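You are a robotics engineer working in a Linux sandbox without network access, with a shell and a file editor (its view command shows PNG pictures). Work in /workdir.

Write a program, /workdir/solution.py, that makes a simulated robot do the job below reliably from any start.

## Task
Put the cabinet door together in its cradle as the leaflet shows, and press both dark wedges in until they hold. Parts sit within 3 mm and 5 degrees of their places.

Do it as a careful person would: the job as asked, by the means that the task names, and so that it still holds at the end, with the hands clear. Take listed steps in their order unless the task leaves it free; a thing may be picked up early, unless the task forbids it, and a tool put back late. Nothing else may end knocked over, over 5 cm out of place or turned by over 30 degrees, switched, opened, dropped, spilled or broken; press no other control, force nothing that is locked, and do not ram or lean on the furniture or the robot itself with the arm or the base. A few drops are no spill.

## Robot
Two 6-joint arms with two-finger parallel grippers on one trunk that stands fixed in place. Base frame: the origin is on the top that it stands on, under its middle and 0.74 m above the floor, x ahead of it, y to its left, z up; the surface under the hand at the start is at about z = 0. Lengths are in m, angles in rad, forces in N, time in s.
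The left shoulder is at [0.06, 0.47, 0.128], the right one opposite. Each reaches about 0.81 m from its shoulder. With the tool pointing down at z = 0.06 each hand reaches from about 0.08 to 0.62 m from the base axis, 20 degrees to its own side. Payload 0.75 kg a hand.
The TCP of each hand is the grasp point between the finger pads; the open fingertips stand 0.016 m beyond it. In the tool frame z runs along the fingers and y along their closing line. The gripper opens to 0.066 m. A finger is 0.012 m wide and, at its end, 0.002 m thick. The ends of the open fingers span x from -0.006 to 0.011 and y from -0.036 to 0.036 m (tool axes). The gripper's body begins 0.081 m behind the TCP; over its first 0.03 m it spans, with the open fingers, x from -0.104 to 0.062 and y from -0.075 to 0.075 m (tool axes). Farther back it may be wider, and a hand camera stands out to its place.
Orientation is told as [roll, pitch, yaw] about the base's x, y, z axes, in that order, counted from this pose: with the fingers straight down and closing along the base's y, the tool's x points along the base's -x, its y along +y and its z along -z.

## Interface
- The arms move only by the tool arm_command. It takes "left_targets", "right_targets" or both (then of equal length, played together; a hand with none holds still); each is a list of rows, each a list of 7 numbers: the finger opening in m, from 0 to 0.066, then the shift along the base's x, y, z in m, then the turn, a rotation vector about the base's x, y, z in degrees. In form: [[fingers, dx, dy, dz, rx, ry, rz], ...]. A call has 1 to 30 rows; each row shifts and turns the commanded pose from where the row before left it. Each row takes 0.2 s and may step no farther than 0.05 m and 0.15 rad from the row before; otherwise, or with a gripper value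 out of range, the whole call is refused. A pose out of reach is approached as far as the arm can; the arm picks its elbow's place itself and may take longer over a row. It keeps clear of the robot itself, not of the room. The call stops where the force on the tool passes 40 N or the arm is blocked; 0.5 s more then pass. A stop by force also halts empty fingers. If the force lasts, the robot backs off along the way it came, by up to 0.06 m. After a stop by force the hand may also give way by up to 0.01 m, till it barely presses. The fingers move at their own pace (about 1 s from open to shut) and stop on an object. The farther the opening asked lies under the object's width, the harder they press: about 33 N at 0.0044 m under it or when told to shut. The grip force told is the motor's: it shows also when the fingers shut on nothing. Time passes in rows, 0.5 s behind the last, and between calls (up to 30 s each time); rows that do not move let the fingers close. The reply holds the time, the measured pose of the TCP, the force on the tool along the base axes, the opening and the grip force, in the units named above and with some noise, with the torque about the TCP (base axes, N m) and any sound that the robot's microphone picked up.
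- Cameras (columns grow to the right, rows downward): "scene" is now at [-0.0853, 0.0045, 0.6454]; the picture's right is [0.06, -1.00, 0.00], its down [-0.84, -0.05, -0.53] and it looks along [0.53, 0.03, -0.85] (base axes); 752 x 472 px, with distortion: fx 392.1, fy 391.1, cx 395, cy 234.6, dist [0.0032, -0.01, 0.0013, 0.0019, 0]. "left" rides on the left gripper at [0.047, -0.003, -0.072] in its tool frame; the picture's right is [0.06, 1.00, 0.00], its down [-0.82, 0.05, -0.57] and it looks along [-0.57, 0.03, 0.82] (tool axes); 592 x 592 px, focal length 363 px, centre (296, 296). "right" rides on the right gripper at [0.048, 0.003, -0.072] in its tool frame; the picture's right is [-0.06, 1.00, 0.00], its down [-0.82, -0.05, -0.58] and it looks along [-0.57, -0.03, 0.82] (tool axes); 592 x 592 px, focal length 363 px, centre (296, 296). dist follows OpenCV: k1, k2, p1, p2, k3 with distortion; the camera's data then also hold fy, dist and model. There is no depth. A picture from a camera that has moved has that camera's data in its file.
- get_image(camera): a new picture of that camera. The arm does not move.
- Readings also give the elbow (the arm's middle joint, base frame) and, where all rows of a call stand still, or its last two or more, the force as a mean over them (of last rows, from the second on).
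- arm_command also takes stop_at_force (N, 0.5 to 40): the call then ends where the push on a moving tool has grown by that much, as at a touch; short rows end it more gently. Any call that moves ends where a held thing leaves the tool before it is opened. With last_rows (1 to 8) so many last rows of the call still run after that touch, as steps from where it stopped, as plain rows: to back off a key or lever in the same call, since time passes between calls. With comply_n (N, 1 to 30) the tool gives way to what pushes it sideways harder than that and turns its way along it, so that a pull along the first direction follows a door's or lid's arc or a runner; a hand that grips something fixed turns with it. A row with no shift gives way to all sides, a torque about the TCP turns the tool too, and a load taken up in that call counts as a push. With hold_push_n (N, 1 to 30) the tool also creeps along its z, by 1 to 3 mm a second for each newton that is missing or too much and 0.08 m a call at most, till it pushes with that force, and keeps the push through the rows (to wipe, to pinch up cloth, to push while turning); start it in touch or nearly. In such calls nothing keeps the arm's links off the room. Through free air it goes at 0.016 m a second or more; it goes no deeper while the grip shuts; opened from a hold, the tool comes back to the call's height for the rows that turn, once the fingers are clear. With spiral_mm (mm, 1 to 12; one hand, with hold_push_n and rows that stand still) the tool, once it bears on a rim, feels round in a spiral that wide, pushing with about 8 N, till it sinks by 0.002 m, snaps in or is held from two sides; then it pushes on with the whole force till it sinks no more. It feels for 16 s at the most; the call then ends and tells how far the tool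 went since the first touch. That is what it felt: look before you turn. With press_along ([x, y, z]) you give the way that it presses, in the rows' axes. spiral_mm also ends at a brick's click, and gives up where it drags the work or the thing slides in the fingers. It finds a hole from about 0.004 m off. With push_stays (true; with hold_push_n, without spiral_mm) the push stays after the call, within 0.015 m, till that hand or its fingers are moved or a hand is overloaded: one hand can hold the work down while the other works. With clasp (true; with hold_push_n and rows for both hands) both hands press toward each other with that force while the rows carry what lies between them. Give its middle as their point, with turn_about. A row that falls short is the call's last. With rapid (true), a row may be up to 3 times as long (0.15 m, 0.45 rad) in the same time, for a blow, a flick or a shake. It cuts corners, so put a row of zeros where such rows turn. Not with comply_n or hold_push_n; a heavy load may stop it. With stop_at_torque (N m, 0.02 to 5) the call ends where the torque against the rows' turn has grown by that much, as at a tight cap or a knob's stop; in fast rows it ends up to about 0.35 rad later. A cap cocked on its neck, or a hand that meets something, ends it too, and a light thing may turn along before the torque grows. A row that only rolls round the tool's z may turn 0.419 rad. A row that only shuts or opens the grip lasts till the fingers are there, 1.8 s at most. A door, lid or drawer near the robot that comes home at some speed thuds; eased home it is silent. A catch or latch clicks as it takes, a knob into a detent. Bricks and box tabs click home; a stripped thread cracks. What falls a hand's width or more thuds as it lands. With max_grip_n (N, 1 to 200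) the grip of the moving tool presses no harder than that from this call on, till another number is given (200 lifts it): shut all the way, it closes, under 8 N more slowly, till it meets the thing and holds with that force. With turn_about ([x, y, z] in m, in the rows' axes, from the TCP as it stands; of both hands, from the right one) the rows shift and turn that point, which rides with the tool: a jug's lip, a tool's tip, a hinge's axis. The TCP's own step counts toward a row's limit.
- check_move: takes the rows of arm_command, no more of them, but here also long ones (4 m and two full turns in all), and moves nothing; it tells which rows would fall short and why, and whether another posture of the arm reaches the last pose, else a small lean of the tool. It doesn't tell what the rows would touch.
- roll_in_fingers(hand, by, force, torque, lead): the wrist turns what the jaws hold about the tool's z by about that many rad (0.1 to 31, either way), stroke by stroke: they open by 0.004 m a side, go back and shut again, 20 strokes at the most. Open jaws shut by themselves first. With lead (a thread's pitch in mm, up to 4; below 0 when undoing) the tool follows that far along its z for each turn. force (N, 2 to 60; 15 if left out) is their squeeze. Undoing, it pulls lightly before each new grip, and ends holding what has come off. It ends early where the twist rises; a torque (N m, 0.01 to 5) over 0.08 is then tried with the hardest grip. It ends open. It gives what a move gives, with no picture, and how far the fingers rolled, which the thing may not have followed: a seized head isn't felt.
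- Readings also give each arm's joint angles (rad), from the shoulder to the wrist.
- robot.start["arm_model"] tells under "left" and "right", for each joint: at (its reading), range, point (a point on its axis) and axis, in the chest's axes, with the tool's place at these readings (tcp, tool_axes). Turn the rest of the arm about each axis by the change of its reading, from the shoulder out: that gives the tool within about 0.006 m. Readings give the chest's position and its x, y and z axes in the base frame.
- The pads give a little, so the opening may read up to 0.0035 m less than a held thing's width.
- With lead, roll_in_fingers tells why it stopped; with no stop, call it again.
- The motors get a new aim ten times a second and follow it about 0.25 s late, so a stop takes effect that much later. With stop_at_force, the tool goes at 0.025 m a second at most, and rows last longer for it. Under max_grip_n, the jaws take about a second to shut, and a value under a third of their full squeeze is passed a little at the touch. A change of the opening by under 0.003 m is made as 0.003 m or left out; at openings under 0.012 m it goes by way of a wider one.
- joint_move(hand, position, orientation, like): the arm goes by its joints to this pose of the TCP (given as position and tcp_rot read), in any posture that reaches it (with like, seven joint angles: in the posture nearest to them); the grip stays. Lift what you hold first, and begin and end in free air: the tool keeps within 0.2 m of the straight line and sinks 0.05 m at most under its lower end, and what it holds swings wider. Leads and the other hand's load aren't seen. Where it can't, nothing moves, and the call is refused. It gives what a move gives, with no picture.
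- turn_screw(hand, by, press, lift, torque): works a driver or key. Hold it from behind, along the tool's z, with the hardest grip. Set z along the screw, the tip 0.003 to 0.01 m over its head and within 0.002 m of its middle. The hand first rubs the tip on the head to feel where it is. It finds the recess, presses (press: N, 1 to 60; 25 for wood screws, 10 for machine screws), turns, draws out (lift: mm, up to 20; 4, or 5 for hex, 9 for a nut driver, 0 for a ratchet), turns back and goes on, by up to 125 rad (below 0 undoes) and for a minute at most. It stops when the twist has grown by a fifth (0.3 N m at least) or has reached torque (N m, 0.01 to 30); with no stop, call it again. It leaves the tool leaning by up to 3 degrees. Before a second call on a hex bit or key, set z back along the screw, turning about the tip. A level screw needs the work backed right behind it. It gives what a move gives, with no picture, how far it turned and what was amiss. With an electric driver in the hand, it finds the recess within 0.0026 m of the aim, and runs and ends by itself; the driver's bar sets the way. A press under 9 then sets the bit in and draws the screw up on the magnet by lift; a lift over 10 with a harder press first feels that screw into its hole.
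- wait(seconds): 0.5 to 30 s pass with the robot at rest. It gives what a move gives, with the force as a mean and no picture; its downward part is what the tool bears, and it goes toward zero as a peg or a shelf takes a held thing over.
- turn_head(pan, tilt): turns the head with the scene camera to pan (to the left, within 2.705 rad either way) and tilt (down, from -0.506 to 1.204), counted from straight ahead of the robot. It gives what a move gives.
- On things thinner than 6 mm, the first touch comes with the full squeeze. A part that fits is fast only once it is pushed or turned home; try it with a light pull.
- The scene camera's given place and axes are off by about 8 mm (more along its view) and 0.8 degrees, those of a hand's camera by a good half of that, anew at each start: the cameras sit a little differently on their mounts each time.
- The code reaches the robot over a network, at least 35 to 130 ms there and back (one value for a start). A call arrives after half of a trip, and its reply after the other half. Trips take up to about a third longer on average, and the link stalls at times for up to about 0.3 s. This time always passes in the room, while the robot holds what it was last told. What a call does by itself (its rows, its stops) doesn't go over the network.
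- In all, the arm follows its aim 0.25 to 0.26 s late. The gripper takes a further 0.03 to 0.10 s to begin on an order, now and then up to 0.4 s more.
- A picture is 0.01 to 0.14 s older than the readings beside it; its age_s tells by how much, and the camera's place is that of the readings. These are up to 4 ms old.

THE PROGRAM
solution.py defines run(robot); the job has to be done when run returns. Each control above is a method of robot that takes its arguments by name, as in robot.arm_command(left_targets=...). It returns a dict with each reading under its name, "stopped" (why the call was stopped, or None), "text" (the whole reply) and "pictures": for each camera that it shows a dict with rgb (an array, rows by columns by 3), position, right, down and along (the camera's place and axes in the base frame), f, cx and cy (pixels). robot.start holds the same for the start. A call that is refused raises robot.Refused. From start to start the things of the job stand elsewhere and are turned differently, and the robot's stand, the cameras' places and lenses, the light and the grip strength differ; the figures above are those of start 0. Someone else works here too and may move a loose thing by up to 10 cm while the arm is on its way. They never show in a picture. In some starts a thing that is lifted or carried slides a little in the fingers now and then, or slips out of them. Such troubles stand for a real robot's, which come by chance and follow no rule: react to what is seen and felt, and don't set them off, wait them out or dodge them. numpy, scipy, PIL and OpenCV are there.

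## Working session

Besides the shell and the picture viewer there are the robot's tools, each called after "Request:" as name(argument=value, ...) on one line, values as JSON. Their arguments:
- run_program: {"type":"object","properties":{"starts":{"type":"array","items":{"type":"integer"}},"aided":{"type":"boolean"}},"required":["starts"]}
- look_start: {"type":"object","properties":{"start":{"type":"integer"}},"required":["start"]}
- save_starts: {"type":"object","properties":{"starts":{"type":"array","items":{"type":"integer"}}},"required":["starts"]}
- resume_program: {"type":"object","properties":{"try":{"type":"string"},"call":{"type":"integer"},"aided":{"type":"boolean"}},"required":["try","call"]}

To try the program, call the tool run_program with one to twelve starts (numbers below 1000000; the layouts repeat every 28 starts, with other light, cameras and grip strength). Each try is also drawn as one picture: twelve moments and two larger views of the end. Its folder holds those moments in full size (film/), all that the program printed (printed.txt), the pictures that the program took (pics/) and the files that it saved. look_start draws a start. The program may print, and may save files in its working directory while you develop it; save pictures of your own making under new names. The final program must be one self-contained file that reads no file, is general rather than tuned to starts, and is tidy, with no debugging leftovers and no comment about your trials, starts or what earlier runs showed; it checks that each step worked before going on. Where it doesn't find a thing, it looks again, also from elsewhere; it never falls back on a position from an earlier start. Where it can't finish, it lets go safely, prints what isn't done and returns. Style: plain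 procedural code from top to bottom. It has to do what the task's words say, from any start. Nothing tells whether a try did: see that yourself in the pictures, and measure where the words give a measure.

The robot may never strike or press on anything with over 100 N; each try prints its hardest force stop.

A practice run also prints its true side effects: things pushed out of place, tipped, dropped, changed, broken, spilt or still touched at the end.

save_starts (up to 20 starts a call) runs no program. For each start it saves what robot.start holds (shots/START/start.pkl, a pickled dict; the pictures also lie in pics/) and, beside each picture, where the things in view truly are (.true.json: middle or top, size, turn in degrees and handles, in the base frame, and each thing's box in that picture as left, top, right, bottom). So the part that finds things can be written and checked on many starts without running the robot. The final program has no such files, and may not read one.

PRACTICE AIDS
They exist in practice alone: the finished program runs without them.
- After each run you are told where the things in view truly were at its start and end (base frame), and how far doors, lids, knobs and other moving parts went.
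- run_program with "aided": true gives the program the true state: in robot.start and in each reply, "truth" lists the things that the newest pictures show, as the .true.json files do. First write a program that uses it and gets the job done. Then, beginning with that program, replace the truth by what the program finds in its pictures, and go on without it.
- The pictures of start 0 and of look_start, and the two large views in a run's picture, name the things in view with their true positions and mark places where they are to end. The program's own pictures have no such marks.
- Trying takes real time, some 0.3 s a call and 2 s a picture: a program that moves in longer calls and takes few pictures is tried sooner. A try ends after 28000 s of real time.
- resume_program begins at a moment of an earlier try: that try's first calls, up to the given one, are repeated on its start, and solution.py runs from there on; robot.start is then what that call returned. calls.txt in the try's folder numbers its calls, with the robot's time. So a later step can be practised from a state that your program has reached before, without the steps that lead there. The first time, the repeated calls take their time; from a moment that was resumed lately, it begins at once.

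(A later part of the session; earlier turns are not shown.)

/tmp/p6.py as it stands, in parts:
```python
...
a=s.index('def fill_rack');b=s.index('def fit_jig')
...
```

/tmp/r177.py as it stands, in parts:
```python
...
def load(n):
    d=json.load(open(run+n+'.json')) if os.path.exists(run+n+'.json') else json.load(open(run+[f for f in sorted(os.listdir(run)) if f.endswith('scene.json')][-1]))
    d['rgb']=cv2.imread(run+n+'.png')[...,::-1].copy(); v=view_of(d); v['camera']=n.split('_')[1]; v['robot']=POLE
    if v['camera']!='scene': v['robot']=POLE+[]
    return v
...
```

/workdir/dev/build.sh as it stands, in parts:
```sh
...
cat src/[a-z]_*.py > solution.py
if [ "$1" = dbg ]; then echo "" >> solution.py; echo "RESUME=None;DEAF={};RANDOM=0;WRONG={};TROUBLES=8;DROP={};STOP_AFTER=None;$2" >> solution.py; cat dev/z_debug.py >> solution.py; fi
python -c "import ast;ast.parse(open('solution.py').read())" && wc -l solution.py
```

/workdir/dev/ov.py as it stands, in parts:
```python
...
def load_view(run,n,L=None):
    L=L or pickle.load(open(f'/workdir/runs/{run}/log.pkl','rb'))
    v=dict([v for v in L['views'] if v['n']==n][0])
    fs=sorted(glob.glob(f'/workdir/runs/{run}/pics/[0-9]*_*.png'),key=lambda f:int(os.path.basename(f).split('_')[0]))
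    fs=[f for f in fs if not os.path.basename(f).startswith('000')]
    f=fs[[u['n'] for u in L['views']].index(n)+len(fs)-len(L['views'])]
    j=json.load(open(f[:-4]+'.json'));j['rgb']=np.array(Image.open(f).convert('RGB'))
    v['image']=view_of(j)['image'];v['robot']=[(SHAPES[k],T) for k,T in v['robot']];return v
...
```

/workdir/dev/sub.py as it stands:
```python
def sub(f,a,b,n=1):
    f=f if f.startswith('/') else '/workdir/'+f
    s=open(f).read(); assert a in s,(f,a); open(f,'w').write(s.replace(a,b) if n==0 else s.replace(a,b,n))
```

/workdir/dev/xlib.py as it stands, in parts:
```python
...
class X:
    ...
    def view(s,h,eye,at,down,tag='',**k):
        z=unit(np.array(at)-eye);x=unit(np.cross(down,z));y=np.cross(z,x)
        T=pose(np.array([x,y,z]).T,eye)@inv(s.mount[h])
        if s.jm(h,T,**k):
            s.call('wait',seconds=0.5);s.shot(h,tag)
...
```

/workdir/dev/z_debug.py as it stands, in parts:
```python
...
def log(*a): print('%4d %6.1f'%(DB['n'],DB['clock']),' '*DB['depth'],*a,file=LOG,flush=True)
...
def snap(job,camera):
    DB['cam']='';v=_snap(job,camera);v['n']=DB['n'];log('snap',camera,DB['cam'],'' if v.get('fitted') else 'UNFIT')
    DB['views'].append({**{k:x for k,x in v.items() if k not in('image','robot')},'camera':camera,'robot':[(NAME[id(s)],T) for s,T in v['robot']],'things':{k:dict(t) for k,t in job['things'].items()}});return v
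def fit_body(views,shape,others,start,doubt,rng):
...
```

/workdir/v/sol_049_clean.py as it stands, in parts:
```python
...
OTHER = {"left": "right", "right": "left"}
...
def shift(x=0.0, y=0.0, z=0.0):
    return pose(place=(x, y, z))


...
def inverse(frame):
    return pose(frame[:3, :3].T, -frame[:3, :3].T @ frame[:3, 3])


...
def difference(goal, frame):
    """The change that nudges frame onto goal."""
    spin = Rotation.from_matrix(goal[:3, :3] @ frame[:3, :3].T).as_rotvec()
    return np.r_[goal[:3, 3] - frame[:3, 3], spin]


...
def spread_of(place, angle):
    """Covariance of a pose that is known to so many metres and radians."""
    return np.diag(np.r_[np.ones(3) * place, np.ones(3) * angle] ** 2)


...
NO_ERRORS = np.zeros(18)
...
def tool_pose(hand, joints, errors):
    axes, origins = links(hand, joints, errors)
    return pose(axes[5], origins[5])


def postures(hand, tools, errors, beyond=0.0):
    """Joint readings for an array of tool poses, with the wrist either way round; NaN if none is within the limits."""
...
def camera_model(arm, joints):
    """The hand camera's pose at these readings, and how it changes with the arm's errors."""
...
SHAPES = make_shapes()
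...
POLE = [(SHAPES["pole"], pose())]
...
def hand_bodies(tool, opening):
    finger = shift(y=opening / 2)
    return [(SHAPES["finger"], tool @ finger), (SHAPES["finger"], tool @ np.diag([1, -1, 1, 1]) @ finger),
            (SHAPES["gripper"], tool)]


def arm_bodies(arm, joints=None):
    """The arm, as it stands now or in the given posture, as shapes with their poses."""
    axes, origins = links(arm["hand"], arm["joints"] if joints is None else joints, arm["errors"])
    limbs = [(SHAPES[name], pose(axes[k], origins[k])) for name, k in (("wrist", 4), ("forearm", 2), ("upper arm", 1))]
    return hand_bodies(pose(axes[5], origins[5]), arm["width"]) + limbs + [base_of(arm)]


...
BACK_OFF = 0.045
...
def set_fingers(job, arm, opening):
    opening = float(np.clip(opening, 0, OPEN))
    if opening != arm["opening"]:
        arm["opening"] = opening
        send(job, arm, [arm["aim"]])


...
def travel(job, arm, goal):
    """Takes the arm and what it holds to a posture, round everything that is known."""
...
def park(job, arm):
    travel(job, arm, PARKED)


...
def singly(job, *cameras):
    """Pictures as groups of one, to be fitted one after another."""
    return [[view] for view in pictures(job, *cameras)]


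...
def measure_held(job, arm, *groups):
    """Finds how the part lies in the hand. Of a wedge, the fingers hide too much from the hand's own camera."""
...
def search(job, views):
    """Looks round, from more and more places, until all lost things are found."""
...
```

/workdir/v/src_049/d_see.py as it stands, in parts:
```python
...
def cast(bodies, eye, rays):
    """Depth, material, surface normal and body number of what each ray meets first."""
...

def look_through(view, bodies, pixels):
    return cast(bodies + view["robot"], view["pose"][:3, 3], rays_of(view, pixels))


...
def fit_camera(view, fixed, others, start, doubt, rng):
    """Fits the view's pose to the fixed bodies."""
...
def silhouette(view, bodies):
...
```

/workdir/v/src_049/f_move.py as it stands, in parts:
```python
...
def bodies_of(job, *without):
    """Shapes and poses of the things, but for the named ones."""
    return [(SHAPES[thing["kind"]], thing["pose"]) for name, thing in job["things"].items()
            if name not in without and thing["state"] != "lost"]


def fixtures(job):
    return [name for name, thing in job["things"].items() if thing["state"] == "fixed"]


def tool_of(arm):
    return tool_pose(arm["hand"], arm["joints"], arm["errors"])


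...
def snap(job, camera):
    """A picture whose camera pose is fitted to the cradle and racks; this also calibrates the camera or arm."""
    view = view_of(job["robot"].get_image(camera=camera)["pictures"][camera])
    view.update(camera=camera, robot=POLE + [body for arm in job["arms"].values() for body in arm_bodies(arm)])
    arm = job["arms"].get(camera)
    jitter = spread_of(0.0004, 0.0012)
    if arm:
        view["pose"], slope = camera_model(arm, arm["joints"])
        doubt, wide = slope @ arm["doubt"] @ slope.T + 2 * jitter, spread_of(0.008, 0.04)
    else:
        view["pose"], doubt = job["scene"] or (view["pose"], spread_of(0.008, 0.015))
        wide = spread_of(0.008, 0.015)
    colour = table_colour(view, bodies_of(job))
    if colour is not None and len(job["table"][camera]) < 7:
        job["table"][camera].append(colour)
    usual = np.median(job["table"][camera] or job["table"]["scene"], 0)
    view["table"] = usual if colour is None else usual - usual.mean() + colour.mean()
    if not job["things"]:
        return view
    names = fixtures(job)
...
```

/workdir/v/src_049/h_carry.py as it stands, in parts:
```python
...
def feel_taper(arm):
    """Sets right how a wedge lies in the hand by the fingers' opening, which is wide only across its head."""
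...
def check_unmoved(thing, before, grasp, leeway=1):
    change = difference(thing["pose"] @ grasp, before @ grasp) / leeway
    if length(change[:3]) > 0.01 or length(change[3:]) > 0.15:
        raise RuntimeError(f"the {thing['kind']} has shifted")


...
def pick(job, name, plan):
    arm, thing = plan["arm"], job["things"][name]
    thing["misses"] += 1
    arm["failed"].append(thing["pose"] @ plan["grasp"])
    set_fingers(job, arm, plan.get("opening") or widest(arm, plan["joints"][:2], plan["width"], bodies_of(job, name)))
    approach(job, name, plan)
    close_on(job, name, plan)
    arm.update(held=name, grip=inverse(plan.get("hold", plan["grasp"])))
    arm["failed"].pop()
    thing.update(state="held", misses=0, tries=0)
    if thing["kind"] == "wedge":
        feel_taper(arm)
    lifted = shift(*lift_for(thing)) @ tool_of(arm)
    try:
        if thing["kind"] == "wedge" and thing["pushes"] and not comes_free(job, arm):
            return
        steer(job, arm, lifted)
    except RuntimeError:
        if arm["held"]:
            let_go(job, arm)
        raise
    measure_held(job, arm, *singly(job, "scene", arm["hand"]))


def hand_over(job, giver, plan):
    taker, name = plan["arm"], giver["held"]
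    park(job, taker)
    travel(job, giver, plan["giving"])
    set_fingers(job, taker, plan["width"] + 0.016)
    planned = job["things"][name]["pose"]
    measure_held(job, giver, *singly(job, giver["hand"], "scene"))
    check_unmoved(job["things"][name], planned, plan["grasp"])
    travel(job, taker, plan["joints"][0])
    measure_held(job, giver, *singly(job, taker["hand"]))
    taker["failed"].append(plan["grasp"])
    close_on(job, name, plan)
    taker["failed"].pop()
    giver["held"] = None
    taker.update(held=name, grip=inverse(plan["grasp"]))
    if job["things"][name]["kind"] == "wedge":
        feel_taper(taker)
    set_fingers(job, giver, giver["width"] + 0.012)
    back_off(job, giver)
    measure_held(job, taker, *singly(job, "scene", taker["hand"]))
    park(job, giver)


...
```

View /workdir/v/a.png

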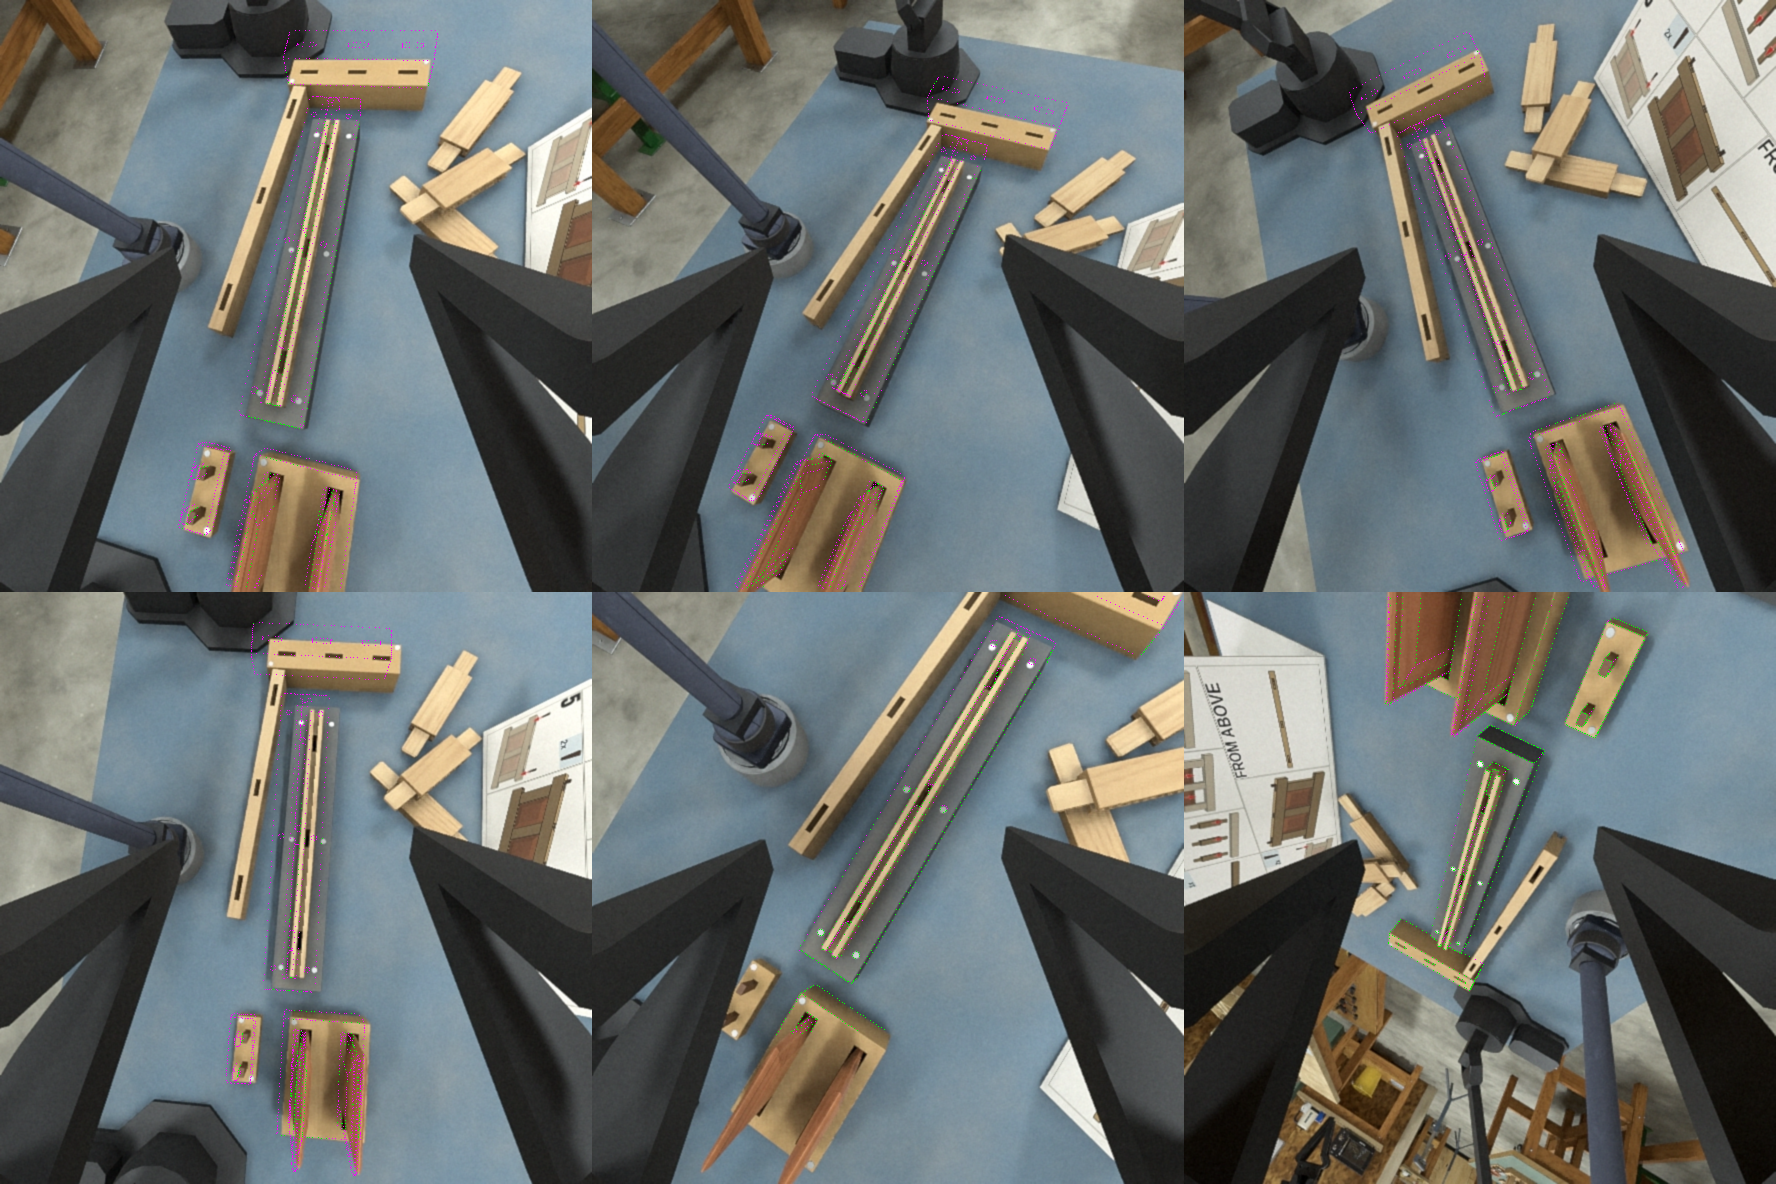

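```bash
cd /workdir; export OMP_NUM_THREADS=1 OPENBLAS_NUM_THREADS=1; grep -n '"robot"\]' src/*.py | grep -v 'job\["robot"\]'; sed -n 260,423p src/d_see.py
```

```text
src/d_see.py:58:    return cast(bodies + view["robot"], view["pose"][:3, 3], rays_of(view, pixels))
src/d_see.py:309:    result[silhouette(view, view["robot"])] = 0


# ---------------------------------------------------------------- finding loose things

def silhouette(view, bodies):
    mask = np.zeros(view["size"][::-1], np.uint8)
    for shape, frame in bodies:
        for solid in shape["solids"]:
            pixels, depth = project(view, apply(frame, solid))
            if depth.max() > 0.01 and depth.min() > -0.01:
                corners = cv2.convexHull(np.clip(pixels, -20000, 20000).round().astype(np.int32))
                cv2.fillConvexPoly(mask, corners, 1)
    return cv2.dilate(mask, np.ones((3, 3), np.uint8)) > 0


def in_recess(view, bodies, mask):
    """Those of the masked pixels that look into a slot or groove, where wood is as dark as a wedge."""
    eye, rays = view["pose"][:3, 3], rays_of(view, np.argwhere(mask)[:, ::-1])
    fronts = eye + rays * (cast(bodies, eye, rays)[0][:, None] - 0.0015)
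    sunk = np.zeros(mask.shape, np.uint8)
    for shape, frame in bodies:
        local = apply(inverse(frame), fronts)
        sunk[mask] |= ((local > shape["low"]) & (local < shape["high"])).all(1)
    return cv2.dilate(sunk, np.ones((5, 5), np.uint8)) > 0


def evidence(view, material, known):
    """Per pixel: 1 for the material where nothing known explains it, -2 where it can't be, else about 0."""
    image = view["image"]
    bare = off_colour(view, image, TABLE) <= 0
    match = off_colour(view, image, material) <= 0
    light = np.log(image + 4).mean(2) - view["table"].mean()
    if material in (GREY, PAPER):
        match &= (light > 0.1) == (material == PAPER)
    coarse = np.mgrid[2:view["size"][0]:4, 2:view["size"][1]:4].T
    eye, rays = view["pose"][:3, 3], rays_of(view, coarse.reshape(-1, 2))
    margin = np.array([0.09, 0.04]) * (material == BROWN)
    ground = on_table(eye - rays * eye[2] / np.minimum(rays[:, 2:], -1e-6), margin).reshape(coarse.shape[:2])
    ground = cv2.resize(np.uint8(ground), image.shape[1::-1], interpolation=cv2.INTER_NEAREST) > 0
    alike = (RED, BROWN, PAPER) if material in (RED, BROWN) else (material, PAPER)
    same = [body for body in known if body[0]["material"] in alike]
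    result = np.where(bare, -2.0, 0.3 if material in (GREY, PAPER) else -0.5).astype(np.float32)
    result[silhouette(view, known)] = 0
    result[match] = ((ground | (material == PAPER)) & ~silhouette(view, same))[match]
    if material == BROWN:
        dark = (result == 1) & (light > -1.8) & (light < 0.05)
        patches = cv2.morphologyEx(np.uint8(dark), cv2.MORPH_OPEN, np.ones((3, 3)))
        result[match & (cv2.dilate(patches, np.ones((3, 3))) == 0)] = 0
        result[in_recess(view, [body for body in known if body[0]["material"] == WOOD], result == 1)] = 0
    result[silhouette(view, view["robot"])] = 0
    result[[0, -1]] = result[:, [0, -1]] = 0
    return result


def votes(views, maps, points):
    """Each view's evidence for these points."""
    result = []
    for view, found in zip(views, maps):
        seen = (points - view["pose"][:3, 3].astype(np.float32)) @ view["pose"][:3, :3].astype(np.float32)
        pixels = seen[..., :2] * (view["focus"] / np.maximum(seen[..., 2:], 1e-3)) + (view["centre"] + 0.5)
        pixels = np.clip(pixels, 0, view["size"] - 1).astype(np.int32)
        result.append(found[pixels[..., 1], pixels[..., 0]])
    return np.array(result)


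def agreement(ballots):
    return ballots.sum(0) / ((ballots != 0).sum(0) + 0.15 * len(ballots))


def resting(shape, frames, known):
    """Which of these poses of a small thing lie on the table or on a known body, and not inside one."""
    points = shape["points"][::4] @ np.swapaxes(frames[:, :3, :3], 1, 2) + frames[:, None, :3, 3]
    lowest = points[..., 2].min(1)
    result = (np.minimum(gaps_to(known, points, 0.0), lowest) < 0.004) & (lowest > -0.004)
    for body, frame in known:
        local = apply(inverse(frame), frames[:, :3, 3])
        result &= ~((local > body["low"]) & (local < body["high"])).all(1) | (body["material"] == PAPER)
    return result & on_table(frames[:, :3, 3], 0.03)


def likely_poses(views, shape, known, upright, count, rng):
    """Different poses in which the shape fills the unexplained patches of its colour."""
    maps = [evidence(view, shape["material"], known) for view in views]
    seeds = []
    for view, found in zip(views, maps):
        pixels = np.argwhere(found == 1)[:, ::-1]
        rays = rays_of(view, pixels[rng.permutation(len(pixels))[:2000]])
        rays = rays[rays[:, 2] < -0.1]
        heights = rng.uniform(0.003, 0.03, len(rays)) * rng.choice([1, 1, 1, 3, 8], len(rays))
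        seeds.append(view["pose"][:3, 3] + rays * ((heights - view["pose"][2, 3]) / rays[:, 2])[:, None])
    seeds = np.vstack(seeds).astype(np.float32)
    seeds = seeds[on_table(seeds)]
    seeds = seeds[agreement(votes(views, maps, seeds)) > 0.5]
    if not len(seeds):
        return []
    size = shape["high"] - shape["low"]
    corners = np.vstack(shape["solids"])
    rests = [np.eye(3)] if upright else [rotation((0, np.pi / 2, 0)), rotation((np.pi / 2, 0, 0)), np.eye(3)]
    rests = np.array([rest for rest in rests if upright or np.abs(rest[2] @ size) < 0.15])
    total = 4000
    leans = (rng.random((total, 1)) < 0.4) & (not upright)
    swivel = 1.2 if shape["material"] == PAPER else np.pi / (1 + upright)
    axes = (Rotation.from_rotvec(rng.normal(size=(total, 3)) * [0.2, 0.2, 0] * leans).as_matrix()
            @ about(2, rng.uniform(-1, 1, total) * swivel) @ rests[rng.integers(len(rests), size=total)])
    places = seeds[rng.integers(len(seeds), size=total)] - np.einsum(
        "nij,nj->ni", axes, shape["skin"][rng.integers(len(shape["skin"]), size=total)] * 0.6)
    places[:, 2] *= (rng.random(total) < 0.4) & (not upright)
    family = np.arange(total)
    rounds = 16
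    for step, keep, samples in zip(np.geomspace(1, 0.08, rounds), np.geomspace(100, 16, rounds).astype(int),
                                   np.geomspace(30, 120, rounds).astype(int)):
        places[:, 2] = np.maximum(places[:, 2], -(axes[:, 2] @ corners.T).min(1))
        points = np.vstack([shape["skin"][:samples], shape["halo"][:samples]])
        ballots = votes(views, maps, (points @ np.swapaxes(axes, 1, 2) + places[:, None]).astype(np.float32))
        score = agreement(ballots[..., :samples]).mean(1) + 0.4 * (ballots[..., samples:].min(0) < 0).mean(1)
        score -= ~(resting(shape, pose(axes, places), known) if shape["material"] == BROWN else on_table(places))
        order = np.argsort(-score)
        chosen = []
        for index in order[np.sort(np.unique(family[order], return_index=True)[1])]:
            alike = np.abs(np.einsum("nij,ij->nj", axes[chosen], axes[index])).min(1, initial=1) > 0.96
            if not (alike & (np.linalg.norm(places[chosen] - places[index], axis=1) < 0.1 * size.max())).any():
                chosen.append(index)
            if len(chosen) == keep:
                break
        best = [(pose(axes[index], places[index]), score[index]) for index in chosen[:count]]
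        family = np.repeat(np.arange(len(chosen)), 20)
        axes, places = axes[chosen][family], places[chosen][family]
        change = rng.normal(size=(len(family), 6)) * step * (rng.random((len(family), 6)) < 0.45)
        change[::20] = 0
        slide = np.einsum("nij,nj->ni", axes, change[:, :3] * (0.15 * size + 0.008))
        spin = np.einsum("nij,nj->ni", axes, change[:, 3:] * 0.03 / (np.sqrt(size @ size - size ** 2) + 0.04))
        level = (rng.random(len(family)) < 0.4) | upright
        slide[level, 2] = spin[level, :2] = 0
        axes, places = Rotation.from_rotvec(spin).as_matrix() @ axes, places + slide
    return best


def own_spread(frame, place, angle):
    """Like spread_of, with the doubts given along the frame's own axes."""
    axes = np.kron(np.eye(2), frame[:3, :3])
    return axes @ spread_of(place, angle) @ axes.T


def find(views, shape, known, rng, upright=False):
    """The best fit of the shape to the things in these views that are not yet known, or None."""
    size = shape["high"] - shape["low"]
    lever = np.sqrt(size @ size - size ** 2)
    best = None
    for frame, score in likely_poses(views, shape, known, upright, 6, rng):
        chosen = clearest(views, (shape, frame), known, 4)
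        if score < 0.2 or (best and best["support"] > 0.55 and score < best["score"] - 0.15) or not chosen:
            continue
        for share in (1, 0.5):
            doubt = own_spread(frame, share * (0.004 + 0.03 * size), share * 0.012 / (lever + 0.02))
            found = fit_body(chosen, shape, known, frame, doubt, rng)
            frame = found["pose"]
        if shape["material"] == BROWN and not resting(shape, frame[None], known)[0]:
            found["support"] /= 2
        found.update(score=score, merit=found["support"] + found["worth"] + score)
        if not best or found["merit"] > best["merit"]:
            best = found
    return best
```

```bash
cd /workdir; export OMP_NUM_THREADS=1 OPENBLAS_NUM_THREADS=1; cat > /tmp/ed.py <<'E'
exec(open('/workdir/dev/sub.py').read())
sub('src/d_see.py','''def look_through(view, bodies, pixels):
    return cast(bodies + view["robot"], view''','''def robot_in(view):
    """The robot's parts that may block this view. A hand rides with its own camera."""
    return view["robot"] + [(shape, view["pose"] @ frame) for shape, frame in view.get("own hand", ())]


def look_through(view, bodies, pixels):
    return cast(bodies + robot_in(view), view''')
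sub('src/d_see.py','''silhouette(view, view["robot"])''','''silhouette(view, robot_in(view))''')
sub('src/f_move.py','''    view.update(camera=camera, robot=POLE + [body for arm in job["arms"].values() for body in arm_bodies(arm)])
    arm = job["arms"].get(camera)
    jitter = spread_of(0.0004, 0.0012)
    if arm:
        view["pose"], slope = camera_model(arm, arm["joints"])
''','''    arm = job["arms"].get(camera)
    limbs = [body for each in job["arms"].values() for body in arm_bodies(each)[3 if each is arm else 0:]]
    view.update(camera=camera, robot=POLE + limbs)
    jitter = spread_of(0.0004, 0.0012)
    if arm:
        view["pose"], slope = camera_model(arm, arm["joints"])
        view["own hand"] = hand_bodies(inverse(view["pose"]) @ tool_of(arm), arm["width"])
''')
E
python /tmp/ed.py; awk 'length>120' src/*.py
cat > dev/t262.py <<'E'
src=open('/workdir/dev/ov.py').read().split("if __name__")[0];exec(src)
run='050_start262';L=pickle.load(open(f'/workdir/runs/{run}/log.pkl','rb'))
for n in [v['n'] for v in L['views'] if v['camera']=='right' and v['n']<150][::2]:
    v=load_view(run,n,L);job={'things':v['things']};names=fixtures(job)
    own=v['robot'][8:11];v['robot']=v['robot'][:8]+v['robot'][11:];v['own hand']=[(s,inverse(v['pose'])@T) for s,T in own]
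    fixed,others=[(SHAPES[k],job['things'][k]['pose']) for k in names],bodies_of(job,*names)
    r=fit_camera(v,fixed,others,v['pose'],spread_of(.012,.04),np.random.default_rng(0));print(n,v['own hand'][2][1][:3,3],round(r['support'],2),r['count'],(difference(r['pose'],v['pose'])*1000).round())
E
python dev/t262.py; echo; for r in runs/04[4-8]_start* runs/050_start* runs/038_start*; do [ -f $r/log.txt ] && awk -v r=$r '/survey/{s=1} /take_one|pick /{exit} s&&/snap (left|right)/{n++; if(/UNFIT/)u++} END{if(u) print r,n,u}' $r/log.txt; done
```

```text
37 [ 0.    -0.002  0.086] 0.9 379 [  2. -24.  14.  59.  12.  -9.]
43 [ 0.    -0.002  0.086] 0.9 368 [ -0. -25.  13.  62. -21. -12.]
49 [ 0.    -0.002  0.086] 0.88 396 [ -0. -26.  14.  62.   3.  -4.]
55 [ 0.    -0.002  0.086] 0.85 404 [  1. -25.  13.  57.  13.   5.]
61 [ 0.    -0.002  0.086] 0.87 439 [  2. -24.  14.  54.  27.   5.]
67 [ 0.    -0.002  0.086] 0.93 402 [  2. -25.  12.  58.   4.   4.]
73 [ 0.    -0.002  0.086] 0.89 439 [ -1. -24.  13.  55.  19.   3.]
91 [ 0.    -0.002  0.086] 0.89 376 [ -1. -26.  13.  62.  -5.  -3.]
97 [ 0.    -0.002  0.086] 0.86 374 [  1. -24.  13.  52.  16.  14.]
103 [ 0.    -0.002  0.086] 0.92 475 [  3. -23.  10.  47.  25.   3.]
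109 [ 0.    -0.002  0.086] 0.92 426 [  1. -25.  12.  56.   8.  -4.]
115 [ 0.    -0.002  0.086] 0.93 373 [  1. -26.  15.  62.   7.  -9.]
121 [ 0.    -0.002  0.086] 0.92 409 [  2. -25.  13.  61.   4.  -3.]
127 [ 0.    -0.002  0.086] 0.86 411 [  1. -25.  12.  55.   9.   7.]
146 [ 0.    -0.002  0.086] 0.83 398 [  1. -24.  12.  52.  13.  16.]

runs/047_start234 15 1
runs/048_start237 13 1
runs/050_start262 47 30
runs/050_start265 19 7
runs/050_start268 13 1
runs/038_start218 13 1
```

```bash
cd /workdir; cat runs/0{33,34,35,38,44,47,49,50}_start*/printed.txt 2>/dev/null | grep Trouble | sed -E 's/in row [0-9]+//; s/\((left|right) hand\)//' | cut -c1-120 | sort | uniq -c | sort -rn; grep -l "did not get to its posture\|no free way\|can't be made out\|doesn't go in\|too far" runs/0{35,38,44,47,48,49,50}_start*/printed.txt; n=$(grep -n "did not get hold" runs/050_start266/log.txt | head -1 | cut -d: -f1); sed -n "$((n-32)),$((n+30))p" runs/050_start266/log.txt | cut -c1-200
```

```text
     18 Trouble: the rail is not where it was.
     17 Trouble: the rail slipped out of the hand.
     10 Trouble: the wedge slipped out of the hand.
      7 Trouble: the wedge is not where it was.
      7 Trouble: the wedge can't be found.
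      7 Trouble: the upper stile slipped out of the hand.
      6 Trouble: the rail has shifted.
      4 Trouble: the wedge can't be made out in the hand.
      4 Trouble: a move was stopped: stopped : the held thing left the tool; the commanded pose is now the measured one.
      3 Trouble: the left arm did not get to its posture.
      3 Trouble: a move was stopped: stopped  : the held thing left the tool; the commanded pose is now the measured one.
      2 Trouble: the right hand's camera doesn't make out the cradle.
      2 Trouble: the left arm can't follow a straight line here.
      2 Trouble: the fingers did not get hold of the end rail.
      2 Trouble: the end rail slipped out of the hand.
      1 Trouble: the wedge stands askew.
      1 Trouble: the upper stile is not where it was.
      1 Trouble: the panel slipped out of the hand.
      1 Trouble: the panel has turned too far in the hand.
      1 Trouble: the panel has shifted.
      1 Trouble: the fingers did not get hold of the rail.
      1 Trouble: the end rail has shifted.
runs/038_start218/printed.txt
runs/048_start236/printed.txt
runs/049_start249/printed.txt
 187  245.8     settle 
 187  245.8      -> 0.3
 189  248.6     -> width 0.0446
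 190  250.6    steer l [0.0 0.0 65.0|0.0 0.0 0.0] miss [-2.0 1.9 -7.4|0.5 0.6 0.2] F [-1. -1. -2.]
 192  251.6    snap scene s0.92 n237 [0.0 -0.0 -0.0|-0.0 0.0 0.0] 
 193  251.6    snap left s0.80 n41 [0.5 0.2 0.0|-0.0 -0.1 0.0] 
 193  251.6    refit rail 2 1 192:s0.77 w0.54 n27 193:s0.95 w0.72 n99 moved [-0.5 -0.3 0.2|0.1 0.3 0.1] [525.18 145.66  68.22]
 193  251.6  deliver 
 197  257.8   snap scene s0.91 n231 [-0.0 0.0 0.0|0.0 0.0 0.0] 
 197  257.8   refit rail 2 1 197:s0.90 w0.67 n103 moved [3.0 -1.4 1.1|0.8 -0.1 -0.0] [202.16  43.22 421.89]
 197  257.8   groove_contrast 
 197  257.8    -> 0.021243334
 197  257.8   REFUSED joint_move it found no way there; nothing moved
 197  257.8   REFUSED joint_move it found no way there; nothing moved
 199  260.8   REFUSED joint_move it found no way there; nothing moved
 203  264.0   snap scene s0.94 n168 [-0.0 -0.0 0.0|0.0 0.0 -0.0] 
 203  264.0   refit rail 2 1 203:s0.82 w0.54 n74 moved [0.2 -1.1 3.4|-0.1 -0.1 1.1] [ 131.31 -131.16  395.05]
 203  264.0   groove_contrast 
 203  264.0    -> 0.8934579
 203  264.0   hand_over to right clx ap[ 0.  -0.5 -0.9] pin[ 0  0 16]
 208  271.2    snap left s0.74 n86 [-0.2 -0.1 0.0|0.0 0.0 0.0] 
 209  271.2    snap scene s0.93 n237 [0.0 0.0 0.0|-0.0 -0.0 0.0] 
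 209  271.2    refit rail 2 1 208:s0.94 w0.69 n95 209:s0.84 w0.54 n84 moved [-0.4 1.0 -0.4|0.3 0.7 -0.2] [339.83 -29.86 307.16]
 215  278.8    snap right s0.88 n22 [-0.4 -0.1 -0.3|-0.0 0.0 0.0] UNFIT
 215  278.8    refit rail 2 1 215:s0.77 w0.61 n40 moved [1.8 0.6 -0.4|0.6 -0.2 0.0] [343.74 -27.22 308.13]
 215  278.8    close_on 
 215  278.8     settle 
 216  280.7      steer r [10.8 12.3 -26.5|1.0 1.3 -0.7] miss [-1.4 -0.2 4.9|0.4 -0.6 -0.0] F [-2.  0.  5.]
 217  281.6      edge [[-1.3, -0.1, 5.0]] -> [[-1.6, 0.5, 1.8]] F [-2.  1.  6.]
 217  281.6      -> 2.4
 218  282.6     steer r [5.3 7.7 -6.2|-0.3 -0.2 0.3] miss [2.8 -2.8 4.7|0.5 -0.1 -0.5] F [-3. -8.  4.]
 219  284.2     steer r [-17.2 -36.5 20.0|0.0 0.0 0.0] miss [-1.2 -0.1 -0.5|-0.0 -0.1 0.3] F [1. 2. 1.]
 219  284.2  TROUBLE the fingers did not get hold of the end rail
 219  284.2  deliver 
 219  284.2   hand_over to right cly ap[-0.3  0.  -1. ] pin[ 0  0 32]
 227  294.2    snap left s0.53 n134 [0.4 0.1 -0.1|-0.0 -0.0 -0.0] UNFIT
 228  294.2    snap scene s0.92 n237 [0.0 0.0 -0.0|-0.0 0.0 0.0] 
 228  294.2    refit rail 2 1 227:s0.81 w0.51 n61 228:s0.53 w0.41 n46 moved [-1.4 0.7 -0.2|20.1 -1.1 7.3] [335.23 -14.93 284.91]
 228  294.2  TROUBLE the end rail has shifted
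 228  294.2  deliver 
 228  294.2   hand_over to right clx ap[ 0. -0. -1.] pin[ 0 12 32]
 232  300.0    snap left s0.93 n52 [0.3 0.0 -0.0|-0.0 -0.0 0.0] 
 233  300.0    snap scene s0.92 n237 [0.0 -0.0 0.0|-0.0 -0.0 -0.0] 
 233  300.0    refit rail 2 1 232:s0.82 w0.48 n69 233:s0.85 w0.57 n44 moved [0.4 -0.4 0.3|0.3 -0.2 -0.1] [349.05  65.07 332.77]
 239  309.6    snap right s0.00 n0 [0.0 0.0 0.0|0.0 0.0 0.0] UNFIT
 239  309.6    refit rail 2 1 239:s0.77 w0.71 n19 moved [-1.2 0.7 0.7|-0.0 0.0 0.1] [348.47  65.73 335.07]
 239  309.6    close_on 
 239  309.6     settle 
 240  311.2      steer r [-6.9 14.1 4.3|0.5 -0.0 -0.4] miss [-0.6 -0.0 -0.3|0.1 0.1 0.3] F [-2. -2.  0.]
 241  312.1      edge [[-0.7, -0.0, -0.3]] -> [[1.5, 0.4, 0.5]] F [-2. -1.  0.]
 241  312.1      -> 1.6
 242  312.9     steer r [-2.9 9.3 1.3|-0.3 0.1 0.3] miss [-1.5 0.8 -1.4|0.0 0.0 0.0] F [-2. -2. -0.]
 243  313.7     steer r [0.0 8.9 3.1|-0.0 -0.0 -0.0] miss [-1.8 0.6 -0.6|-0.1 -0.0 0.2] F [-2. -1. -1.]
 244  314.5     steer r [0.3 9.1 2.4|0.1 0.0 -0.2] miss [-0.1 -0.5 0.8|0.1 0.3 -0.0] F [-2. -3.  0.]
 244  314.5     settle 
 245  315.5      edge [[-0.1, -0.5, 0.8]] -> [[0.6, 0.8, -0.6]] F [-3. -2. -0.]
 246  316.4      edge [[0.6, 0.8, -0.6]] -> [[0.2, 0.8, -0.4]] F [-1. -2.  0.]
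 247  317.6      edge [[0.2, 0.8, -0.4]] -> [[-0.0, 0.7, -0.2]] F [-0. -1. -1.]
 247  317.6      -> 0.7
 249  319.8     -> width 0.0191
 251  322.4    steer l [-10.6 19.6 39.1|0.0 0.0 0.0] miss [-1.5 0.2 0.2|0.1 -0.1 -0.2] F [-1.  0. -1.]
 253  323.4    snap scene s0.93 n237 [0.0 0.0 -0.0|0.0 0.0 -0.0] 
 254  323.4    snap right s0.00 n0 [0.0 0.0 0.0|0.0 0.0 0.0] UNFITgrep: runs/044_start*/printed.txt: No such file or directory
```

```bash
cd /workdir; export OMP_NUM_THREADS=1 OPENBLAS_NUM_THREADS=1; python dev/ov.py 050_start266 all 208 209 215 227 228 232; python - <<'E'
import cv2
im=cv2.imread('/workdir/v/a.png');cv2.imwrite('/workdir/v/a.png',cv2.resize(im,None,fx=.7,fy=.7,interpolation=cv2.INTER_AREA))
E
grep -B14 -A3 "did not get to its posture" runs/048_start236/log.txt | cut -c1-200
```

```text
(no output)
```

View /workdir/v/a.png

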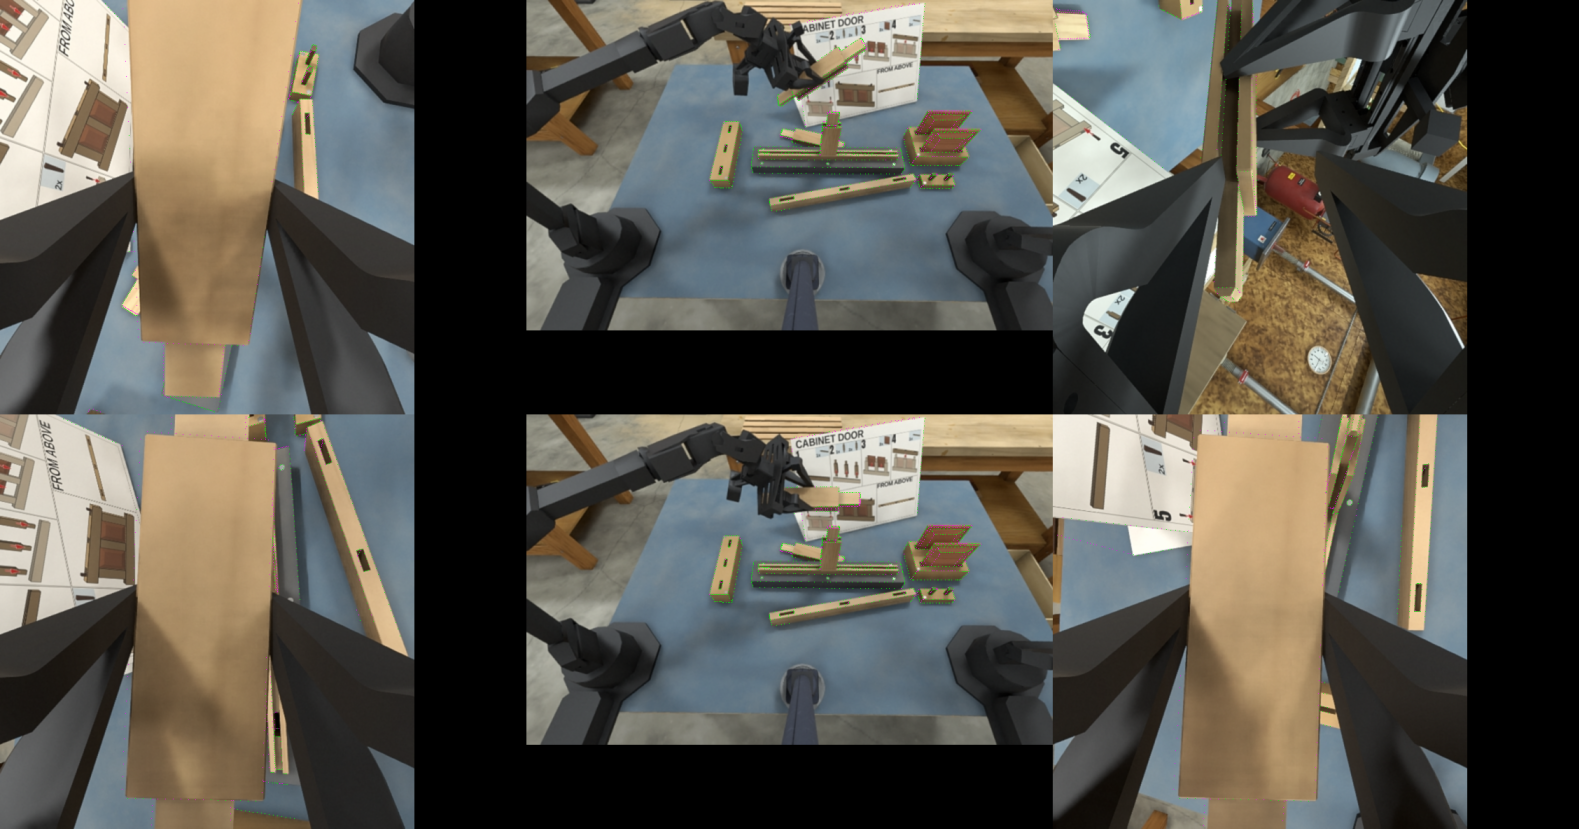

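```bash
cd /workdir; export OMP_NUM_THREADS=1 OPENBLAS_NUM_THREADS=1; cat > dev/t266.py <<'E'
exec(open('/workdir/dev/lib.py').read())
run,a,b=sys.argv[1],int(sys.argv[2]),int(sys.argv[3])
L=pickle.load(open(f'/workdir/runs/{run}/log.pkl','rb'))
for n,k,args,rep,aims in L['calls']:
    if a<=n<=b and k!='wait':
        h=args.get('hand') or ('left' if 'left_targets' in args else 'right')
        q=np.delete(rep[h+'_joint angles'],2);aim=aims[h][0]
        print(n,k,h,len(args.get(h+'_targets',[])),'q',q,'aim-q',((aim-q)*1000).round(),'tool miss',(difference(tool_pose(h,aim,NO_ERRORS),tool_pose(h,q,NO_ERRORS))*1000).round()[:3],'F',rep[h+'_contact_force'],'Fother',rep[OTHER[h]+'_contact_force'])
E
python dev/t266.py 050_start266 204 220; cat runs/048_start236/printed.txt
```

```text
204 joint_move left 0 q [1.061 0.452 1.108 1.215 1.119 2.039] aim-q [ -4. -38.  -7.  -5.   1.  12.] tool miss [-1.  7. 23.] F [2.5, -4.9, 0.2] Fother [-0.7, 0.4, 0.3]
205 joint_move left 0 q [0.976 0.18  1.304 0.356 0.826 2.611] aim-q [ -8. -33. -21.  -1.  -2.   5.] tool miss [ 1.  6. 28.] F [-0.3, 0.0, -2.9] Fother [0.0, -0.6, -0.2]
206 arm_command right 1 q [-0.002 -0.6    1.599  0.002  1.902 -0.005] aim-q [ 2. -6. -7. -2. -4.  5.] tool miss [-1. -0.  3.] F [-0.1, -2.0, -0.3] Fother [-0.7, -1.1, -2.1]
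210 joint_move right 0 q [ 0.44  -0.428  1.417  0.152  1.344  0.368] aim-q [  4.  -1. -17.   5.  -9.   6.] tool miss [-1.  2.  8.] F [-1.1, -0.6, -1.7] Fother [0.2, -0.4, -1.6]
211 joint_move right 0 q [ 0.885 -0.248  1.227  0.309  0.782  0.742] aim-q [  5.  -3. -17.   2. -10.  10.] tool miss [-4. -2. 11.] F [-1.7, -2.4, -2.3] Fother [0.5, 0.5, -1.3]
212 joint_move right 0 q [ 0.888 -0.187  1.485  0.302  0.777  0.754] aim-q [ 2. -7.  4. 10. -4. -2.] tool miss [-3. -0.  2.] F [0.5, 0.3, 1.2] Fother [0.1, -0.2, -2.4]
213 arm_command right 6 q [ 0.894 -0.222  1.73   0.403  0.585  0.641] aim-q [  0. -13.   5.   4.  -5.  -6.] tool miss [-2. -2.  4.] F [0.9, 2.0, 4.2] Fother [0.5, -0.1, -4.5]
216 arm_command right 4 q [ 0.894 -0.178  1.77   0.475  0.494  0.585] aim-q [ -9.   1.   7.  14.  -4. -12.] tool miss [ 3. -2. -2.] F [-2.0, 0.1, 5.1] Fother [1.7, -1.0, -4.5]
217 arm_command right 2 q [ 0.895 -0.175  1.773  0.475  0.494  0.597] aim-q [-10.   5.   4. -12.   3.   7.] tool miss [ 5. -3. -5.] F [-1.9, 0.7, 6.5] Fother [2.5, -0.7, -7.4]
218 arm_command right 2 q [ 0.888 -0.147  1.752  0.489  0.483  0.578] aim-q [14.  6. -7.  4. -8. -8.] tool miss [-4.  6.  2.] F [-2.7, -7.9, 4.4] Fother [1.7, 6.1, -5.2]
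219 arm_command right 5 q [ 0.852 -0.278  1.815  0.497  0.562  0.567] aim-q [ -5. -22.  -1.  -4.  -2.   4.] tool miss [-1. -5. 10.] F [1.0, 2.2, 0.7] Fother [0.3, -0.7, -1.5]
220 arm_command right 6 q [ 0.85  -0.25   1.599  0.389  0.74   0.7  ] aim-q [ -2.  -4. -23.  -7.   2.  13.] tool miss [ 1. -2. 12.] F [-1.1, -1.9, -2.2] Fother [0.1, -0.5, -1.9]
Trouble: test drop.
Trouble: the panel has turned too far in the hand.
Trouble: test drop.
The door is together and both wedges hold.
calls 970 clock 1129 real 1327 cpu 172
```

```bash
cd /workdir; export OMP_NUM_THREADS=1 OPENBLAS_NUM_THREADS=1; cat > dev/ho.py <<'E'
import re,glob,sys,numpy as np
res={'hand_over':[],'pick':[]}
for pat in sys.argv[1:]:
  for f in sorted(glob.glob(f'/workdir/runs/{pat}_start*/log.txt')):
    L=open(f).read().split('\n');kind=None
    for i,l in enumerate(L):
        m=re.search(r' (hand_over|pick) ',l)
        if m: kind=m.group(1)
        if ' close_on' in l:
            st=[np.array(re.search(r'steer . \[([^|]*)\|',x).group(1).split(),float) for x in L[i:i+12] if ' steer ' in x]
            F=[np.array(re.search(r'F \[(.*)\]',x).group(1).split(),float) for x in L[i:i+12] if ' steer ' in x]
            if len(st)>=4 and ' steer ' in L[i+2]:
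                d=sum(st[1:4]);d/=np.linalg.norm(d);off=np.linalg.norm(st[0]-d*(st[0]@d));res[kind].append((off,max(np.linalg.norm(x) for x in F[:2]),f[14:26],L[i][:5]))
for k,v in res.items():
    o=np.array([x[0] for x in v]);print(k,len(v),np.percentile(o,[50,90,99]).round(1),[(round(a),round(b),c,d) for a,b,c,d in sorted(v)[-6:]])
E
python dev/ho.py 047 048 050
```

```text
hand_over 85 [ 4.   8.4 11.5] [(10, 3, '050_start268', ' 457 '), (10, 4, '048_start245', ' 521 '), (10, 3, '050_start262', ' 324 '), (10, 3, '048_start237', ' 138 '), (11, 3, '050_start263', ' 241 '), (14, 5, '047_start226', ' 306 ')]
pick 349 [2.3 4.5 8. ] [(7, 5, '048_start244', ' 814 '), (8, 6, '047_start235', ' 711 '), (8, 4, '050_start267', ' 543 '), (9, 5, '050_start268', ' 683 '), (9, 1, '048_start247', ' 689 '), (10, 6, '050_start267', ' 666 ')]
```

```bash
cd /workdir; export OMP_NUM_THREADS=1 OPENBLAS_NUM_THREADS=1; cat > /tmp/ed.py <<'E'
exec(open('/workdir/dev/sub.py').read())
sub('src/h_carry.py','''    taker, name = plan["arm"], giver["held"]
    park(job, taker)
    travel(job, giver, plan["giving"])
    set_fingers(job, taker, plan["width"] + 0.016)
    planned = job["things"][name]["pose"]
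    measure_held(job, giver, *singly(job, giver["hand"], "scene"))
    check_unmoved(job["things"][name], planned, plan["grasp"])
    travel(job, taker, plan["joints"][0])
''','''    taker, name = plan["arm"], giver["held"]
    thing, backed_off = job["things"][name], plan["joints"][0]
    park(job, taker)
    travel(job, giver, plan["giving"])
    set_fingers(job, taker, plan["width"] + 0.016)
    planned = thing["pose"]
    measure_held(job, giver, *singly(job, giver["hand"], "scene"))
    check_unmoved(thing, planned, plan["grasp"])
    in_line = postures(taker["hand"], thing["pose"] @ plan["grasp"] @ shift(z=-BACK_OFF), taker["errors"])
    travel(job, taker, next((joints for joints in in_line if np.abs(joints - backed_off).max() < 0.3), backed_off))
''')
sub('src/h_carry.py','''    if job["things"][name]["kind"] == "wedge":
        feel_taper(taker)''','''    if thing["kind"] == "wedge":
        feel_taper(taker)''')
sub('dev/z_debug.py',"if k not in('image','robot')","if k not in('image','robot','own hand')")
sub('dev/z_debug.py',"for s,T in v['robot']]","for s,T in robot_in(v)]")
E
python /tmp/ed.py; awk 'length>120' src/*.py; dev/fk.sh "0" "14" | cut -c1-200; dev/build.sh dbg "TROUBLES=30;RANDOM=0"; cp -r src v/src_051
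```

```text
0 [0.315 0.03 ] L(0.1) [end 0.1] L(0.5) [mid 0.1] L(1.8) <17 R> [end 0.1] R(0.5) [pan 0.2] v14 R(1.7) <13 L> [pan 0.0] v4 L(0.0) [upp 0.0] R(0.3) [wed 0.0] v6 L(0.9) [wed 0.0] v4 R(0.3) [wed 0.0] v6 |
14 [ 0.315 -0.07 ] L(0.5) [end 0.1] L(1.0) [mid 0.1] R(0.8) <15 L> <13 R> [end 0.0] R(0.2) [pan 0.1] v10 R(2.0) <14 L> [pan 0.4] v12 R(0.0) [upp 0.0] R(0.3) [wed 0.0] v6 R(0.4) [wed 0.0] v4 |49
2786 solution.py
```

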